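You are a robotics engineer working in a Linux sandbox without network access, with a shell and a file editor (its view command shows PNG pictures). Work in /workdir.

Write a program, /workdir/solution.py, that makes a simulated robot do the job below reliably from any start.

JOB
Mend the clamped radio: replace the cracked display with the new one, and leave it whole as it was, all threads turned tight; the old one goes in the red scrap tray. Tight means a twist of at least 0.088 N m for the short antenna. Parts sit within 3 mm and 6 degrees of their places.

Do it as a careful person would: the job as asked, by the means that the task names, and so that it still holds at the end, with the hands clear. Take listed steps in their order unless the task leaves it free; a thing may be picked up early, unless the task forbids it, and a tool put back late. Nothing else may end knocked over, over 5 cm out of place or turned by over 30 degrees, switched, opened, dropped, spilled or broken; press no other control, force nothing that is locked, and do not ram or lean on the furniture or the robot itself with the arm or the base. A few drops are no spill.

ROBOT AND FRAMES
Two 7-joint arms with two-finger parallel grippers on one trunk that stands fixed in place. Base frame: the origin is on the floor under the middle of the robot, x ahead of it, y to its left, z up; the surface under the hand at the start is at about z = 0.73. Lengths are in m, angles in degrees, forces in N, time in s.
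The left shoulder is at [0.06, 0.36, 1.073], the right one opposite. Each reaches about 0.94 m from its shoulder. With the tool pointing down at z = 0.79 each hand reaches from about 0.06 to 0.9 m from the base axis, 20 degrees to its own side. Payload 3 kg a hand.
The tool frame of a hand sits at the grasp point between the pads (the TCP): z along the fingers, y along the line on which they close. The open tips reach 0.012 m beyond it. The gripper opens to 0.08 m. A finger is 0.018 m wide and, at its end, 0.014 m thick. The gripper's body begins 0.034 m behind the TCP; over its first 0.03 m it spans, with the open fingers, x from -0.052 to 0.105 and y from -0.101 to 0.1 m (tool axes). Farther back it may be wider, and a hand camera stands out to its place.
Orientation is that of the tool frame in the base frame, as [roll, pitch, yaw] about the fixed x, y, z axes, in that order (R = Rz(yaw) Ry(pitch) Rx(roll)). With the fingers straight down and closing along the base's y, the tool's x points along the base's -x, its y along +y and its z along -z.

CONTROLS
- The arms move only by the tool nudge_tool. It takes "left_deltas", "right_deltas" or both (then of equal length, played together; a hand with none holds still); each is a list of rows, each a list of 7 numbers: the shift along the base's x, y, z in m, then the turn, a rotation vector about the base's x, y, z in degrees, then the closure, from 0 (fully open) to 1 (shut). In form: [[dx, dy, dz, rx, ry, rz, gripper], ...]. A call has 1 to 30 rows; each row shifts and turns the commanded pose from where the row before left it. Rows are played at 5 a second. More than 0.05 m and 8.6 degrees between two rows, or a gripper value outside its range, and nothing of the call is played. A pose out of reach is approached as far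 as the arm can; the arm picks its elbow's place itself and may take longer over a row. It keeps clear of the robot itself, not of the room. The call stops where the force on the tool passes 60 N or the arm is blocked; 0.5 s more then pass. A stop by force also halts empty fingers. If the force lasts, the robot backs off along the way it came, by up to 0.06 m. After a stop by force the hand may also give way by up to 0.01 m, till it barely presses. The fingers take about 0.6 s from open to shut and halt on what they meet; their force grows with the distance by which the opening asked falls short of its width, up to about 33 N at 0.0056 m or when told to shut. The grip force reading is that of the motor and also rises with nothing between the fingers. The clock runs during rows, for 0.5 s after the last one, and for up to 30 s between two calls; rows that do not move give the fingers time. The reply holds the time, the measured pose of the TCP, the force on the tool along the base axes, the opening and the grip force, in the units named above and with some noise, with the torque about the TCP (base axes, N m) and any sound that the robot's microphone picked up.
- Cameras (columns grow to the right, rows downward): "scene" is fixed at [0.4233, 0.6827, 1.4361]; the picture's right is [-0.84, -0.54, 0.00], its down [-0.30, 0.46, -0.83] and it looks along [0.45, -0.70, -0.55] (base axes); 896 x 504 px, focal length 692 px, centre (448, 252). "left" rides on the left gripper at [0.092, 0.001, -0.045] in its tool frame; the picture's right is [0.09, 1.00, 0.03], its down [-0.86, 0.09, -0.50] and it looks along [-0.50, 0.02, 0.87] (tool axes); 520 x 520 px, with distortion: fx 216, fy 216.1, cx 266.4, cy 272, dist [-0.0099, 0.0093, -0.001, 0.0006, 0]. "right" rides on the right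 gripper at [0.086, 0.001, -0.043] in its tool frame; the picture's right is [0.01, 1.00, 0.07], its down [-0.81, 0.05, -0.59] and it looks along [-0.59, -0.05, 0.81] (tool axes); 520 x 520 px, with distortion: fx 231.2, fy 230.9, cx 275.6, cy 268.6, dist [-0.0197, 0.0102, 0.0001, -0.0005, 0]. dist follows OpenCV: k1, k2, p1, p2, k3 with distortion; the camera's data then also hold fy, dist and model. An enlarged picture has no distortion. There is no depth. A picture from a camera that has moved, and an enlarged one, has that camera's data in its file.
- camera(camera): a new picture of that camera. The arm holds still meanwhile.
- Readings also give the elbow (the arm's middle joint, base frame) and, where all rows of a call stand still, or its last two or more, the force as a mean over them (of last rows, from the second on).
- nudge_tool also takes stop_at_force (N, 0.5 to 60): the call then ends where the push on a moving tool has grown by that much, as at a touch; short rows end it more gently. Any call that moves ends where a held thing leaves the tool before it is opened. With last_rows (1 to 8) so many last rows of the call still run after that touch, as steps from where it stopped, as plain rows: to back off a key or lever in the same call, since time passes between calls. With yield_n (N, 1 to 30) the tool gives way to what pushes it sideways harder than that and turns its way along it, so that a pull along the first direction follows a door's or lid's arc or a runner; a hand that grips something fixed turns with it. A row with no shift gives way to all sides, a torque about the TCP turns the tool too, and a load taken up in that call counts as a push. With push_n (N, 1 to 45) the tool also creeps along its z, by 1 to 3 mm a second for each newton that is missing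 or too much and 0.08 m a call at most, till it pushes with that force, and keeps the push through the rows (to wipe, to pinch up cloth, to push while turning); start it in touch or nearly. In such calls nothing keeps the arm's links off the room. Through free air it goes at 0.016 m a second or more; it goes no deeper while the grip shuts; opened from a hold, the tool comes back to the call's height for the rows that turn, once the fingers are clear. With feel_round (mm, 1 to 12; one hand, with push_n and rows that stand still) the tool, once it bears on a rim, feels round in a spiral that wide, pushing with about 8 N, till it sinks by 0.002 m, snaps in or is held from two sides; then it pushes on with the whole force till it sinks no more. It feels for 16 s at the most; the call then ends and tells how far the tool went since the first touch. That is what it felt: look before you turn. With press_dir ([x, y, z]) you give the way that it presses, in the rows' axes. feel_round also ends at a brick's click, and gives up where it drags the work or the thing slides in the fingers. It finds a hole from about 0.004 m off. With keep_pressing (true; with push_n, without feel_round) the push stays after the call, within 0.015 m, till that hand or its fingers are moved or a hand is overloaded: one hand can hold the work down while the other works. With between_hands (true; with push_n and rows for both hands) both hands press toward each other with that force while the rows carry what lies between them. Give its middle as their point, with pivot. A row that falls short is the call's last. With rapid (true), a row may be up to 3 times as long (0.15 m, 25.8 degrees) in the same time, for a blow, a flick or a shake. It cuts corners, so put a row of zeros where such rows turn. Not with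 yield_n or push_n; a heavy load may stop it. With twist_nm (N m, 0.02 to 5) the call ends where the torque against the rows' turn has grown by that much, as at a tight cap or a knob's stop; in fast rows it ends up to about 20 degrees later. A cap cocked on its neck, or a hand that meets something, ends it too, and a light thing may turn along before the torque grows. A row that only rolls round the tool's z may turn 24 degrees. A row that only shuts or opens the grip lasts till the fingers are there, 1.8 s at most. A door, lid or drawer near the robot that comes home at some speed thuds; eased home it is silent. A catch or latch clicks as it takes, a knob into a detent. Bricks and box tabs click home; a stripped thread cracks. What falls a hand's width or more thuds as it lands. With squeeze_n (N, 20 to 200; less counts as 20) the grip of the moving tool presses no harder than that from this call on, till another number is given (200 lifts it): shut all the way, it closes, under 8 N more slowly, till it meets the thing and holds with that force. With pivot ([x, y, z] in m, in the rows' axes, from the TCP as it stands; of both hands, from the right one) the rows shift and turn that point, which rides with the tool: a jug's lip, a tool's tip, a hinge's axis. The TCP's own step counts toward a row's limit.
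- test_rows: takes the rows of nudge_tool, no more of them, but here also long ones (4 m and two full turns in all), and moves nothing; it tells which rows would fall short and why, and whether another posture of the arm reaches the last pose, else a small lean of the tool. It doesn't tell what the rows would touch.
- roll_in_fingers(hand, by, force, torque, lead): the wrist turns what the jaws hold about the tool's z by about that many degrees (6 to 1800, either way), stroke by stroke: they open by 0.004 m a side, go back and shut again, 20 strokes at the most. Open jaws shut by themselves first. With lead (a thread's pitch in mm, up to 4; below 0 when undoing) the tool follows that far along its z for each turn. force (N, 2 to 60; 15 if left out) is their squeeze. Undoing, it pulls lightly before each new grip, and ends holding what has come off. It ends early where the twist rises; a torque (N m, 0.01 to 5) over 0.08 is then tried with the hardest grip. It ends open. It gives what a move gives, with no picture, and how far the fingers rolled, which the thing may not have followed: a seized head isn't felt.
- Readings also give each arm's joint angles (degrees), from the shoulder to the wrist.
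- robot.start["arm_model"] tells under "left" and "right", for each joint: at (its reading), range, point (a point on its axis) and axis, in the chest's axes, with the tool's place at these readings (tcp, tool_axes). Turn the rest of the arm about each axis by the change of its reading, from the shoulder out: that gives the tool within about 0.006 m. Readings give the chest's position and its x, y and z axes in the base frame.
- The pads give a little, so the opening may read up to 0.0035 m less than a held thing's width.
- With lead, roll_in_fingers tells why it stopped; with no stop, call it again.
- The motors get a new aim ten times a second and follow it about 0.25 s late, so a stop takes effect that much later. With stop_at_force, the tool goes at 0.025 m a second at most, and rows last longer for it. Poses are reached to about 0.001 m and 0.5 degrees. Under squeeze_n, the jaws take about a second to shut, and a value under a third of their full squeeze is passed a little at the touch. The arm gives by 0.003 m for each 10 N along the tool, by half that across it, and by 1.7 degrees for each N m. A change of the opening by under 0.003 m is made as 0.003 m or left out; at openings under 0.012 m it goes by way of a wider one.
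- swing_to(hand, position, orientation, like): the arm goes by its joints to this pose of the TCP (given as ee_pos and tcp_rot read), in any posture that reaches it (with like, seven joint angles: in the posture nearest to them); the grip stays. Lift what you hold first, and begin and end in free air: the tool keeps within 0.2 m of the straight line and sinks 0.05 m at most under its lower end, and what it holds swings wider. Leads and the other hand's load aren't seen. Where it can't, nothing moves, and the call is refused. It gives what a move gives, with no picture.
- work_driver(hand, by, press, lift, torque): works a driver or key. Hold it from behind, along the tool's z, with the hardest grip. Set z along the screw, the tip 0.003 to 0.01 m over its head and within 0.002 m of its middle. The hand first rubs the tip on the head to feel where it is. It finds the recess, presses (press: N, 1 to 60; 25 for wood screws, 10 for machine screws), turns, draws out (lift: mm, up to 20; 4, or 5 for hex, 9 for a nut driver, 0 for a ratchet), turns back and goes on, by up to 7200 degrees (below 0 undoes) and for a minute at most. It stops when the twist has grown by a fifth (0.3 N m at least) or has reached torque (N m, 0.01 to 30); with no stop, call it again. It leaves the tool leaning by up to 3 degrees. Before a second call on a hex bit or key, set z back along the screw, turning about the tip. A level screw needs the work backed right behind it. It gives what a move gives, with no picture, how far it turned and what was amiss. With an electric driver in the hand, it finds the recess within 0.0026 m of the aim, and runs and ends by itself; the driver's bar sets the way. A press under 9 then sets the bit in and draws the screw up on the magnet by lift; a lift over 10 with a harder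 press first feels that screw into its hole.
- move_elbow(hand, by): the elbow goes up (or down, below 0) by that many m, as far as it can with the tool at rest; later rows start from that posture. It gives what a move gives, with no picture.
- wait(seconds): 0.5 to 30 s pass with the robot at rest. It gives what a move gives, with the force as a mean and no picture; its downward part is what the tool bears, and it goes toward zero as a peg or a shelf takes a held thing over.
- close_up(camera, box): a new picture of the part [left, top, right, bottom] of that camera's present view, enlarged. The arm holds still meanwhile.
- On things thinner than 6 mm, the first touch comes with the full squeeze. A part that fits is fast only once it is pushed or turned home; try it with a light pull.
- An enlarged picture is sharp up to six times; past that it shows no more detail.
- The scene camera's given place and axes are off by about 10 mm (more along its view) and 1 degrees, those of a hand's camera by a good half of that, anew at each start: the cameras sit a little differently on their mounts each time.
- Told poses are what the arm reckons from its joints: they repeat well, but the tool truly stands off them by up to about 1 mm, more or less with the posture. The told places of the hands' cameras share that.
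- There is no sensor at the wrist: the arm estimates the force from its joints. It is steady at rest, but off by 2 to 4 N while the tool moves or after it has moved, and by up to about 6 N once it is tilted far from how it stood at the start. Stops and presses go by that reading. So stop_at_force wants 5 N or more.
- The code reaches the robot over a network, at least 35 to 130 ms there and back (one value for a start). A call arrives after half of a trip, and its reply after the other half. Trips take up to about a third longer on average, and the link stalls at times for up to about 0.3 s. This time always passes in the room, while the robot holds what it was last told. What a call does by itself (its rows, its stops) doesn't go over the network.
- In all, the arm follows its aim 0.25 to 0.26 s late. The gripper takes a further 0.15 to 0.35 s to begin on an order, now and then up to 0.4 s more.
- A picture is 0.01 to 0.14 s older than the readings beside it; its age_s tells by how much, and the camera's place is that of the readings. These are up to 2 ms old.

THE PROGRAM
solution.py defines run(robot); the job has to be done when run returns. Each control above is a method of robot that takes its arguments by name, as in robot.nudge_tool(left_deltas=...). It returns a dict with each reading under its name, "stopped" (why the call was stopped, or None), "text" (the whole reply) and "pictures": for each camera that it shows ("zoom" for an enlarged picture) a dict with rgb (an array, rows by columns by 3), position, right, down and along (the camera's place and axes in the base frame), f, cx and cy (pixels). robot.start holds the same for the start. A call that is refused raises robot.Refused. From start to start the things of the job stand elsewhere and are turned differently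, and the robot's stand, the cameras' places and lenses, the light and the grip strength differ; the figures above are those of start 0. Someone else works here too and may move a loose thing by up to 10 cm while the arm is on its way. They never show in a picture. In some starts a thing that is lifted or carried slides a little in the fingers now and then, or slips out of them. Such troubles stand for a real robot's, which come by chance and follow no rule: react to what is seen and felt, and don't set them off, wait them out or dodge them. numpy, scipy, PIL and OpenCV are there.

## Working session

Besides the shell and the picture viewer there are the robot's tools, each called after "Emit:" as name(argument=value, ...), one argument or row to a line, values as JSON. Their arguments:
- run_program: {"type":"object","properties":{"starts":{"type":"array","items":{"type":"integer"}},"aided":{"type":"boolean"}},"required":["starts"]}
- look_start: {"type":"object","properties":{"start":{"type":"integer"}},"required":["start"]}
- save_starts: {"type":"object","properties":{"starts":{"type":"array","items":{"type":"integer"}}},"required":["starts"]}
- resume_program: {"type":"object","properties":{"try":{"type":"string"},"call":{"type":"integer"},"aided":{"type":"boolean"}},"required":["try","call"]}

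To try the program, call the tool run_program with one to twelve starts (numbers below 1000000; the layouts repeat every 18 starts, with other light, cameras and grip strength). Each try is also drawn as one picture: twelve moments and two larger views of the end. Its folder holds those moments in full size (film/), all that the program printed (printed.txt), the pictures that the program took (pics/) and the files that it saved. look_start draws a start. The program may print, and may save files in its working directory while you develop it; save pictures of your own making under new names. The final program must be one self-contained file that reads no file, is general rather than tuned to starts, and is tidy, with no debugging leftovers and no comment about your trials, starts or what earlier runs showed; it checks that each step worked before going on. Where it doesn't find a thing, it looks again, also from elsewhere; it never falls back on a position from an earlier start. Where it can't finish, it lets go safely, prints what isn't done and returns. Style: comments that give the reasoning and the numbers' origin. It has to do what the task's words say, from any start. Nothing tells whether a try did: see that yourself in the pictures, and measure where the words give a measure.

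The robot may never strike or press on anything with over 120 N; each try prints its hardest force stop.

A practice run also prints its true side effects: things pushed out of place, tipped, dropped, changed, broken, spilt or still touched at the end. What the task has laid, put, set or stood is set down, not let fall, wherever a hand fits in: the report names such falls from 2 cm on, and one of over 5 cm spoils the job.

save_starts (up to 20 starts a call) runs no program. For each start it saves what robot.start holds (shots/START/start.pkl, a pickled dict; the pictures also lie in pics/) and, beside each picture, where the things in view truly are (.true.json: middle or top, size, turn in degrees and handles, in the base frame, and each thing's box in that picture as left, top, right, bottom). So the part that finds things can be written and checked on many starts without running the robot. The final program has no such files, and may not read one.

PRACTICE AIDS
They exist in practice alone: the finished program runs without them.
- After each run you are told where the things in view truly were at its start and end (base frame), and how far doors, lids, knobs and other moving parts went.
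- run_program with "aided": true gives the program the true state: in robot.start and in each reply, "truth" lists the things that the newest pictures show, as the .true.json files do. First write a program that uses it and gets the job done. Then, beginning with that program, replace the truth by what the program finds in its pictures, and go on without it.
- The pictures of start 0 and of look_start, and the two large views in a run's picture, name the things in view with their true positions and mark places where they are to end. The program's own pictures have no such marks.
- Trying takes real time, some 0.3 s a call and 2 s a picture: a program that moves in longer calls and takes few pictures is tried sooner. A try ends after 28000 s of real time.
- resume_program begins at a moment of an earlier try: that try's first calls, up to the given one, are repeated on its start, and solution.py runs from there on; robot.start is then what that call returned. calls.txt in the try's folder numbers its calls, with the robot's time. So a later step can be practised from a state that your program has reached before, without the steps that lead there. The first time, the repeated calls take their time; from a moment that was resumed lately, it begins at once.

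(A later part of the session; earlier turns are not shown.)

Emit:
run_program(
  starts=[107,108,109,110,111,112,113,114,115,116,117,118],
)

```text
start 107: the program ran to its end; ended at 675 s after 361 calls; force stops 0; side effects: none; picture: runs/038_start107/film.png
truly, at the start (base frame, m): new display middle [0.784, -0.168, 0.713], turned 126.0 degrees; radio housing middle [0.652, -0.011, 0.789], turned -94.0 degrees; channel knob middle [0.658, -0.013, 0.861], turned -94.0 degrees; volume knob middle [0.657, -0.032, 0.859], turned -94.0 degrees; short antenna middle [0.66, 0.009, 0.894], turned -94.0 degrees; cracked display middle [0.644, -0.01, 0.819], turned -94.0 degrees; red scrap tray top [0.535, -0.182, 0.697], turned -107.0 degrees; battery pocket middle [0.514, -0.596, 0.761], turned -119.0 degrees; scrap tray middle [0.535, -0.182, 0.705], turned -107.0 degrees; battery pocket middle [0.581, -0.611, 0.761], turned -86.0 degrees; display holder middle [0.755, -0.251, 0.701], turned 175.0 degrees; charger cover middle [0.721, -0.667, 0.782], turned -96.0 degrees
truly, at the end (base frame, m): new display middle [0.644, -0.011, 0.819], turned -94.0 degrees; radio housing middle [0.651, -0.011, 0.789], turned -94.0 degrees; channel knob middle [0.658, -0.013, 0.861], turned -93.0 degrees; volume knob middle [0.657, -0.032, 0.859], turned -94.0 degrees; short antenna middle [0.66, 0.009, 0.894], turned 116.0 degrees; cracked display middle [0.537, -0.184, 0.717], turned -150.0 degrees; red scrap tray top [0.537, -0.184, 0.697], turned -107.0 degrees; battery pocket middle [0.514, -0.596, 0.761], turned -119.0 degrees; battery pocket middle [0.581, -0.611, 0.761], turned -86.0 degrees; tube cap middle [0.489, 0.43, 0.702],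 turned 98.0 degrees; bottle cap middle [0.596, 0.497, 0.705], turned 49.0 degrees; charger cover middle [0.721, -0.667, 0.782], turned -96.0 degrees; brush cap middle [0.61, 0.402, 0.711], turned 133.0 degrees; cleaning caddy middle [0.652, 0.631, 0.705], turned -98.0 degrees; dusting brush middle [0.689, 0.443, 0.73], turned -58.0 degrees; swab tube middle [0.65, 0.348, 0.725], turned -130.0 degrees
The radio is mended.

start 108: the program ran to its end; ended at 732 s after 422 calls; force stops 0; side effects: none; picture: runs/038_start108/film.png
truly, at the start (base frame, m): new display middle [0.9, -0.13, 0.75], turned 23.0 degrees; radio housing middle [0.699, 0.078, 0.825], turned -87.0 degrees; channel knob middle [0.706, 0.076, 0.897], turned -87.0 degrees; volume knob middle [0.707, 0.057, 0.896], turned -87.0 degrees; short antenna middle [0.705, 0.099, 0.93], turned -87.0 degrees; cracked display middle [0.692, 0.077, 0.856], turned -87.0 degrees; red scrap tray top [0.671, -0.069, 0.734], turned -139.0 degrees; display holder middle [0.78, -0.185, 0.738], turned 35.0 degrees; scrap tray middle [0.671, -0.069, 0.741], turned -139.0 degrees
truly, at the end (base frame, m): new display middle [0.692, 0.078, 0.856], turned -87.0 degrees; radio housing middle [0.699, 0.078, 0.825], turned -87.0 degrees; channel knob middle [0.706, 0.076, 0.897], turned -88.0 degrees; volume knob middle [0.707, 0.057, 0.896], turned -87.0 degrees; short antenna middle [0.705, 0.099, 0.93], turned -174.0 degrees; cracked display middle [0.674, -0.068, 0.754], turned -120.0 degrees; red scrap tray top [0.672, -0.07, 0.734], turned -139.0 degrees; bottle cap middle [0.516, 0.537, 0.742], turned 121.0 degrees; battery pocket middle [0.602, -0.517, 0.755], turned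 -122.0 degrees; dusting brush middle [0.63, 0.533, 0.77], turned -142.0 degrees; tube cap middle [0.563, 0.467, 0.74], turned 137.0 degrees; brush cap middle [0.578, 0.395, 0.749], turned 93.0 degrees; cleaning caddy middle [0.63, 0.67, 0.743], turned -93.0 degrees; swab tube middle [0.68, 0.408, 0.764], turned -114.0 degrees; battery pocket middle [0.735, -0.506, 0.755], turned -103.0 degrees; cleaner bottle middle [0.799, 0.522, 0.774], turned -85.0 degrees
The radio is mended.

start 109: the program ran to its end; ended at 719 s after 381 calls; force stops 0; side effects: none; picture: runs/038_start109/film.png
truly, at the start (base frame, m): new display middle [0.761, 0.015, 0.743], turned 4.0 degrees; radio housing middle [0.71, 0.104, 0.818], turned -82.0 degrees; channel knob middle [0.717, 0.103, 0.889], turned -82.0 degrees; volume knob middle [0.72, 0.084, 0.888], turned -82.0 degrees; short antenna middle [0.714, 0.126, 0.922], turned -82.0 degrees; cracked display middle [0.703, 0.103, 0.848], turned -82.0 degrees; red scrap tray top [0.536, 0.047, 0.726], turned -78.0 degrees
truly, at the end (base frame, m): new display middle [0.702, 0.103, 0.848], turned -82.0 degrees; radio housing middle [0.71, 0.104, 0.817], turned -82.0 degrees; channel knob middle [0.717, 0.103, 0.889], turned -82.0 degrees; volume knob middle [0.72, 0.084, 0.888], turned -81.0 degrees; short antenna middle [0.714, 0.126, 0.922], turned 96.0 degrees; cracked display middle [0.537, 0.047, 0.747], turned -120.0 degrees; red scrap tray top [0.536, 0.047, 0.726], turned -78.0 degrees; bottle cap middle [0.53, 0.5, 0.736], turned 128.0 degrees; brush cap middle [0.51, 0.437, 0.743], turned 134.0 degrees; cleaning caddy middle [0.587, 0.643, 0.736], turned -88.0 degrees; dusting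 brush middle [0.636, 0.458, 0.765], turned -129.0 degrees; tube cap middle [0.509, 0.363, 0.733], turned 145.0 degrees; swab tube middle [0.67, 0.397, 0.759], turned -134.0 degrees; cleaner bottle middle [0.778, 0.54, 0.769], turned -56.0 degrees; battery pocket middle [0.761, -0.454, 0.746], turned -93.0 degrees; air blower middle [0.815, 0.446, 0.778], turned -133.0 degrees
The radio is mended.

start 110: the program ran to its end; ended at 663 s after 352 calls; force stops 0; side effects: none; picture: runs/038_start110/film.png
truly, at the start (base frame, m): new display middle [0.654, 0.005, 0.733], turned -175.0 degrees; radio housing middle [0.627, 0.117, 0.802], turned -90.0 degrees; channel knob middle [0.634, 0.115, 0.867], turned -90.0 degrees; volume knob middle [0.634, 0.097, 0.865], turned -90.0 degrees; short antenna middle [0.634, 0.137, 0.897], turned -90.0 degrees; cracked display middle [0.62, 0.117, 0.829], turned -90.0 degrees; red scrap tray top [0.529, -0.051, 0.719], turned 100.0 degrees; scrap tray middle [0.529, -0.051, 0.726], turned 100.0 degrees; brush cap middle [0.556, 0.435, 0.736], turned 85.0 degrees; swab tube middle [0.644, 0.419, 0.751], turned -77.0 degrees; tube cap middle [0.511, 0.463, 0.725], turned 73.0 degrees; display holder middle [0.735, -0.104, 0.722], turned 48.0 degrees; dusting brush middle [0.613, 0.524, 0.757], turned -50.0 degrees; bottle cap middle [0.441, 0.516, 0.728], turned 142.0 degrees; antenna holder middle [0.758, 0.3, 0.726], turned -94.0 degrees
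truly, at the end (base frame, m): new display middle [0.62, 0.118, 0.829], turned -90.0 degrees; radio housing middle [0.628, 0.118, 0.802], turned -90.0 degrees; channel knob middle [0.634, 0.115, 0.867], turned -89.0 degrees; volume knob middle [0.634, 0.097, 0.865], turned -90.0 degrees; short antenna middle [0.634, 0.137, 0.897], turned -143.0 degrees; cracked display middle [0.532, -0.05, 0.737], turned -120.0 degrees; red scrap tray top [0.531, -0.052, 0.719], turned 100.0 degrees; battery pocket middle [0.566, -0.53, 0.762], turned -125.0 degrees; bottle cap middle [0.441, 0.516, 0.728], turned 142.0 degrees; tube cap middle [0.511, 0.463, 0.725], turned 73.0 degrees; dusting brush middle [0.613, 0.524, 0.757], turned -50.0 degrees; battery pocket middle [0.634, -0.529, 0.762], turned -118.0 degrees; brush cap middle [0.556, 0.435, 0.736], turned 85.0 degrees; cleaning caddy middle [0.558, 0.662, 0.729], turned -90.0 degrees; swab tube middle [0.644, 0.419, 0.751], turned -77.0 degrees; air blower middle [0.763, 0.477, 0.769], turned -106.0 degrees
The radio is mended.

start 111: the program ran to its end; ended at 685 s after 358 calls; force stops 0; side effects: none; picture: runs/038_start111/film.png
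truly, at the start (base frame, m): new display middle [0.681, 0.127, 0.746], turned 142.0 degrees; radio housing middle [0.618, 0.053, 0.82], turned -92.0 degrees; channel knob middle [0.625, 0.05, 0.891], turned -92.0 degrees; volume knob middle [0.624, 0.032, 0.89], turned -92.0 degrees; short antenna middle [0.626, 0.073, 0.924], turned -92.0 degrees; cracked display middle [0.611, 0.053, 0.851], turned -92.0 degrees; red scrap tray top [0.503, -0.098, 0.729], turned 93.0 degrees; brush cap middle [0.573, 0.377, 0.744], turned 66.0 degrees; swab tube middle [0.629, 0.46, 0.758], turned -44.0 degrees; scrap tray middle [0.503, -0.098, 0.736], turned 93.0 degrees; air blower middle [0.738, 0.38, 0.774], turned -45.0 degrees; dusting brush middle [0.573, 0.497, 0.763], turned -110.0 degrees; tube cap middle [0.536, 0.424, 0.735], turned 65.0 degrees; display holder middle [0.678, -0.147, 0.734], turned 34.0 degrees; bottle cap middle [0.517, 0.477, 0.737], turned 71.0 degrees; cleaner bottle middle [0.765, 0.468, 0.767], turned -144.0 degrees
truly, at the end (base frame, m): radio housing middle [0.618, 0.053, 0.82], turned -91.0 degrees; channel knob middle [0.625, 0.05, 0.891], turned -91.0 degrees; volume knob middle [0.624, 0.032, 0.89], turned -104.0 degrees; short antenna middle [0.626, 0.073, 0.924], turned 124.0 degrees; cracked display middle [0.505, -0.1, 0.75], turned -121.0 degrees; red scrap tray top [0.503, -0.099, 0.729], turned 93.0 degrees; battery pocket middle [0.518, -0.588, 0.748], turned -101.0 degrees; dusting brush middle [0.573, 0.497, 0.763], turned -110.0 degrees; bottle cap middle [0.517, 0.477, 0.737], turned 71.0 degrees; cleaning caddy middle [0.56, 0.647, 0.738], turned -72.0 degrees; battery pocket middle [0.621, -0.58, 0.748], turned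 -89.0 degrees; tube cap middle [0.536, 0.424, 0.735], turned 65.0 degrees; swab tube middle [0.629, 0.46, 0.758], turned -44.0 degrees; brush cap middle [0.573, 0.377, 0.744], turned 66.0 degrees; charger cover middle [0.771, -0.595, 0.77], turned -122.0 degrees; cleaner bottle middle [0.765, 0.468, 0.767], turned -144.0 degrees
The radio is mended.

start 112: the program ran to its end; ended at 668 s after 336 calls; force stops 0; side effects: none; picture: runs/038_start112/film.png
truly, at the start (base frame, m): new display middle [0.506, -0.213, 0.749], turned 76.0 degrees; radio housing middle [0.558, 0.008, 0.827], turned -92.0 degrees; channel knob middle [0.565, 0.006, 0.901], turned -92.0 degrees; volume knob middle [0.564, -0.013, 0.9], turned -92.0 degrees; short antenna middle [0.566, 0.028, 0.935], turned -92.0 degrees; cracked display middle [0.551, 0.008, 0.859], turned -92.0 degrees; red scrap tray top [0.652, -0.075, 0.731], turned 82.0 degrees; swab tube middle [0.594, 0.315, 0.76], turned -78.0 degrees; air blower middle [0.663, 0.361, 0.777], turned -145.0 degrees
truly, at the end (base frame, m): new display middle [0.551, 0.008, 0.859], turned -91.0 degrees; radio housing middle [0.558, 0.007, 0.827], turned -92.0 degrees; channel knob middle [0.565, 0.006, 0.901], turned -92.0 degrees; volume knob middle [0.564, -0.013, 0.9], turned -92.0 degrees; short antenna middle [0.566, 0.028, 0.936], turned 134.0 degrees; cracked display middle [0.653, -0.076, 0.753], turned -165.0 degrees; red scrap tray top [0.652, -0.075, 0.732], turned 82.0 degrees; battery pocket middle [0.454, -0.641, 0.759], turned -56.0 degrees; dusting brush middle [0.587, 0.49, 0.765], turned -91.0 degrees; battery pocket middle [0.553, -0.66, 0.759], turned -130.0 degrees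; bottle cap middle [0.449, 0.439, 0.74], turned 130.0 degrees; cleaning caddy middle [0.512, 0.649, 0.74], turned -86.0 degrees; brush cap middle [0.497, 0.416, 0.746], turned 85.0 degrees; cleaner bottle middle [0.619, 0.434, 0.769], turned -75.0 degrees; tube cap middle [0.425, 0.361, 0.737], turned 115.0 degrees; swab tube middle [0.594, 0.315, 0.76], turned -78.0 degrees
The radio is mended.

start 113: the program ran to its end; ended at 763 s after 391 calls; force stops 0; side effects: none; picture: runs/038_start113/film.png
truly, at the start (base frame, m): new display middle [0.728, -0.049, 0.742], turned -177.0 degrees; radio housing middle [0.712, 0.068, 0.811], turned -105.0 degrees; channel knob middle [0.718, 0.064, 0.877], turned -105.0 degrees; volume knob middle [0.713, 0.045, 0.876], turned -105.0 degrees; short antenna middle [0.724, 0.086, 0.907], turned -105.0 degrees; cracked display middle [0.705, 0.07, 0.839], turned -105.0 degrees; red scrap tray top [0.812, -0.031, 0.728], turned -81.0 degrees; display holder middle [0.698, -0.143, 0.731], turned -60.0 degrees; scrap tray middle [0.812, -0.031, 0.735], turned -81.0 degrees
truly, at the end (base frame, m): new display middle [0.705, 0.069, 0.839], turned -105.0 degrees; radio housing middle [0.713, 0.067, 0.811], turned -105.0 degrees; channel knob middle [0.718, 0.064, 0.877], turned -104.0 degrees; volume knob middle [0.713, 0.045, 0.876], turned -106.0 degrees; short antenna middle [0.724, 0.086, 0.907], turned 97.0 degrees; cracked display middle [0.791, -0.016, 0.746], turned -106.0 degrees; red scrap tray top [0.808, -0.032, 0.728], turned -82.0 degrees; battery pocket middle [0.489, -0.547, 0.756], turned -105.0 degrees; battery pocket middle [0.569, -0.568, 0.756], turned -117.0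 degrees; tube cap middle [0.634, 0.5, 0.734], turned 93.0 degrees; charger cover middle [0.751, -0.611, 0.778], turned -111.0 degrees; bottle cap middle [0.724, 0.525, 0.736], turned 115.0 degrees; brush cap middle [0.752, 0.415, 0.744], turned 35.0 degrees; circuit card middle [0.662, -0.832, 0.763], turned -105.0 degrees
The radio is mended.

start 114: the program ran to its end; ended at 669 s after 331 calls; force stops 0; side effects: none; picture: runs/038_start114/film.png
truly, at the start (base frame, m): 
truly, at the end (base frame, m): new display middle [0.557, 0.054, 0.839], turned -91.0 degrees; radio housing middle [0.564, 0.054, 0.809], turned -90.0 degrees; channel knob middle [0.571, 0.052, 0.879], turned -91.0 degrees; volume knob middle [0.57, 0.034, 0.877], turned -90.0 degrees; short antenna middle [0.571, 0.073, 0.911], turned -132.0 degrees; cracked display middle [0.47, -0.016, 0.74], turned -45.0 degrees; red scrap tray top [0.467, -0.016, 0.721], turned -180.0 degrees; dusting brush middle [0.508, 0.49, 0.754], turned -78.0 degrees; battery pocket middle [0.538, -0.574, 0.75], turned -34.0 degrees; battery pocket middle [0.61, -0.598, 0.75], turned -96.0 degrees; cleaning caddy middle [0.501, 0.675, 0.729], turned -84.0 degrees; swab tube middle [0.613, 0.453, 0.749], turned -51.0 degrees; tube cap middle [0.392, 0.369, 0.726], turned 67.0 degrees; cleaner bottle middle [0.689, 0.475, 0.758], turned -91.0 degrees; air blower middle [0.644, 0.38, 0.765], turned -72.0 degrees; charger cover middle [0.748, -0.562, 0.772], turned -75.0 degrees
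The radio is mended.

start 115: the program ran to its end; ended at 702 s after 366 calls; force stops 0; side effects: none; picture: runs/038_start115/film.png
truly, at the start (base frame, m): new display middle [0.624, -0.07, 0.712], turned 46.0 degrees; radio housing middle [0.599, 0.111, 0.786], turned -96.0 degrees; channel knob middle [0.605, 0.108, 0.857], turned -96.0 degrees; volume knob middle [0.604, 0.09, 0.856], turned -96.0 degrees; short antenna middle [0.607, 0.13, 0.89], turned -96.0 degrees; cracked display middle [0.592, 0.111, 0.816], turned -96.0 degrees; red scrap tray top [0.483, -0.071, 0.696], turned 98.0 degrees; brush cap middle [0.576, 0.473, 0.712], turned 138.0 degrees; tube cap middle [0.445, 0.473, 0.702], turned 73.0 degrees; air blower middle [0.719, 0.448, 0.744], turned -151.0 degrees; swab tube middle [0.652, 0.53, 0.727], turned -141.0 degrees
truly, at the end (base frame, m): new display middle [0.592, 0.112, 0.816], turned -96.0 degrees; radio housing middle [0.599, 0.111, 0.786], turned -96.0 degrees; channel knob middle [0.605, 0.108, 0.857], turned -96.0 degrees; volume knob middle [0.604, 0.09, 0.856], turned -93.0 degrees; short antenna middle [0.607, 0.13, 0.89], turned -171.0 degrees; cracked display middle [0.485, -0.071, 0.716], turned -120.0 degrees; red scrap tray top [0.484, -0.072, 0.696], turned 98.0 degrees; battery pocket middle [0.444, -0.538, 0.762], turned -40.0 degrees; battery pocket middle [0.536, -0.485, 0.762], turned -77.0 degrees; bottle cap middle [0.472, 0.582, 0.704], turned 60.0 degrees; tube cap middle [0.445, 0.473, 0.702], turned 73.0 degrees; brush cap middle [0.576, 0.473, 0.712], turned 138.0 degrees; dusting brush middle [0.629, 0.622, 0.732], turned -146.0 degrees; swab tube middle [0.652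, 0.53, 0.727], turned -141.0 degrees; charger cover middle [0.724, -0.576, 0.783], turned -109.0 degrees; cleaner bottle middle [0.722, 0.597, 0.736], turned -145.0 degrees
The radio is mended.

start 116: the program ran to its end; ended at 723 s after 393 calls; force stops 0; side effects: none; picture: runs/038_start116/film.png
truly, at the start (base frame, m): new display middle [0.824, -0.046, 0.71], turned -46.0 degrees; radio housing middle [0.603, 0.111, 0.78], turned -86.0 degrees; channel knob middle [0.61, 0.109, 0.846], turned -86.0 degrees; volume knob middle [0.612, 0.091, 0.844], turned -86.0 degrees; short antenna middle [0.609, 0.131, 0.876], turned -86.0 degrees; cracked display middle [0.596, 0.11, 0.808], turned -86.0 degrees; red scrap tray top [0.507, -0.059, 0.696], turned -117.0 degrees; swab tube middle [0.545, 0.444, 0.725], turned -86.0 degrees; brush cap middle [0.483, 0.47, 0.711], turned 144.0 degrees; dusting brush middle [0.589, 0.502, 0.73], turned -74.0 degrees; tube cap middle [0.37, 0.44, 0.701], turned 75.0 degrees; air blower middle [0.708, 0.474, 0.741], turned -37.0 degrees; antenna holder middle [0.755, 0.395, 0.703], turned -140.0 degrees; bottle cap middle [0.386, 0.503, 0.704], turned 117.0 degrees; cleaner bottle middle [0.658, 0.563, 0.734], turned -132.0 degrees
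truly, at the end (base frame, m): new display middle [0.597, 0.11, 0.808], turned -86.0 degrees; radio housing middle [0.603, 0.111, 0.78], turned -85.0 degrees; channel knob middle [0.61, 0.109, 0.846], turned -87.0 degrees; volume knob middle [0.612, 0.091, 0.844], turned -87.0 degrees; short antenna middle [0.609, 0.131, 0.876], turned -130.0 degrees; cracked display middle [0.508, -0.058, 0.714], turned -150.0 degrees; red scrap tray top [0.507, -0.059, 0.696], turned -117.0 degrees; brush cap middle [0.483, 0.47, 0.711], turned 144.0 degrees; bottle cap middle [0.386, 0.503, 0.704], turned 117.0 degrees; dusting brush middle [0.589, 0.502, 0.73], turned -74.0 degrees; cleaning caddy middle [0.473, 0.639, 0.704], turned -83.0 degrees; swab tube middle [0.545, 0.444, 0.725], turned -86.0 degrees; battery pocket middle [0.609, -0.425, 0.75], turned -120.0 degrees; tube cap middle [0.37, 0.44, 0.701], turned 75.0 degrees; cleaner bottle middle [0.658, 0.563, 0.734], turned -132.0 degrees; battery pocket middle [0.703, -0.482, 0.75], turned -109.0 degrees
The radio is mended.

start 117: the program ran to its end; ended at 916 s after 529 calls; force stops 0; side effects: none; picture: runs/038_start117/film.png
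truly, at the start (base frame, m): new display middle [0.744, -0.113, 0.755], turned 58.0 degrees; radio housing middle [0.691, 0.044, 0.823], turned -80.0 degrees; channel knob middle [0.698, 0.043, 0.889], turned -80.0 degrees; volume knob middle [0.702, 0.025, 0.888], turned -80.0 degrees; short antenna middle [0.694, 0.065, 0.919], turned -80.0 degrees; cracked display middle [0.684, 0.042, 0.851], turned -80.0 degrees; red scrap tray top [0.817, 0.011, 0.741], turned -119.0 degrees; swab tube middle [0.662, 0.373, 0.774], turned -131.0 degrees; brush cap middle [0.501, 0.407, 0.758], turned 46.0 degrees; air blower middle [0.756, 0.353, 0.792], turned -76.0 degrees; dusting brush middle [0.534, 0.476, 0.779], turned -114.0 degrees; tube cap middle [0.408, 0.392, 0.747], turned 101.0 degrees
truly, at the end (base frame, m): new display middle [0.685, 0.042, 0.851], turned -80.0 degrees; radio housing middle [0.691, 0.044, 0.823], turned -80.0 degrees; channel knob middle [0.698, 0.043, 0.889], turned -80.0 degrees; volume knob middle [0.702, 0.025, 0.888], turned -80.0 degrees; short antenna middle [0.694, 0.065, 0.919], turned 123.0 degrees; cracked display middle [0.796, 0.002, 0.759], turned -150.0 degrees; red scrap tray top [0.817, 0.011, 0.741], turned -119.0 degrees; dusting brush middle [0.534, 0.476, 0.779], turned -114.0 degrees; bottle cap middle [0.413, 0.465, 0.75], turned 61.0 degrees; cleaning caddy middle [0.493, 0.633, 0.75], turned -81.0 degrees; brush cap middle [0.501, 0.407, 0.758], turned 46.0 degrees; tube cap middle [0.408, 0.392, 0.747], turned 101.0 degrees; cleaner bottle middle [0.668, 0.501, 0.784], turned -89.0 degrees; swab tube middle [0.662, 0.373, 0.774], turned -131.0 degrees; battery pocket middle [0.794, -0.626, 0.757], turned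 -35.0 degrees; air blower middle [0.756, 0.353, 0.792], turned -76.0 degrees
The radio is mended.

start 118: the program ran to its end; ended at 696 s after 367 calls; force stops 1, the hardest at 60 N; side effects: none; picture: runs/038_start118/film.png
truly, at the start (base frame, m): new display middle [0.69, 0.045, 0.712], turned 107.0 degrees; radio housing middle [0.614, 0.153, 0.782], turned -79.0 degrees; channel knob middle [0.62, 0.152, 0.848], turned -79.0 degrees; volume knob middle [0.624, 0.134, 0.847], turned -79.0 degrees; short antenna middle [0.616, 0.174, 0.879], turned -79.0 degrees; cracked display middle [0.606, 0.151, 0.81], turned -79.0 degrees; red scrap tray top [0.62, -0.059, 0.697], turned -76.0 degrees; swab tube middle [0.521, 0.463, 0.728], turned -107.0 degrees; air blower middle [0.624, 0.497, 0.746], turned -65.0 degrees; scrap tray middle [0.62, -0.059, 0.704], turned -76.0 degrees; brush cap middle [0.444, 0.478, 0.713], turned 99.0 degrees; antenna holder middle [0.744, 0.443, 0.704], turned 110.0 degrees; display holder middle [0.77, -0.043, 0.701], turned 49.0 degrees; dusting brush middle [0.532, 0.592, 0.734], turned -69.0 degrees
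truly, at the end (base frame, m): new display middle [0.606, 0.152, 0.81], turned -78.0 degrees; radio housing middle [0.614, 0.152, 0.782], turned -79.0 degrees; channel knob middle [0.62, 0.152, 0.848], turned -79.0 degrees; volume knob middle [0.624, 0.134, 0.847], turned -80.0 degrees; short antenna middle [0.616, 0.174, 0.879], turned 167.0 degrees; cracked display middle [0.623, -0.06, 0.716], turned -121.0 degrees; red scrap tray top [0.62, -0.059, 0.697], turned -76.0 degrees; dusting brush middle [0.532, 0.592, 0.734], turned -69.0 degrees; brush cap middle [0.444, 0.478, 0.713], turned 99.0 degrees; swab tube middle [0.521, 0.463, 0.728], turned -107.0 degrees; cleaner bottle middle [0.604, 0.625, 0.738], turned -124.0 degrees; air blower middle [0.624, 0.497, 0.746], turned -65.0 degrees; battery pocket middle [0.695, -0.453, 0.761], turned -71.0 degrees; cleaning caddy middle [0.45, 0.778, 0.706], turned -85.0 degrees; battery pocket middle [0.777, -0.501, 0.761], turned -56.0 degrees; antenna holder middle [0.744, 0.443, 0.704], turned 110.0 degrees
The radio is mended.
```

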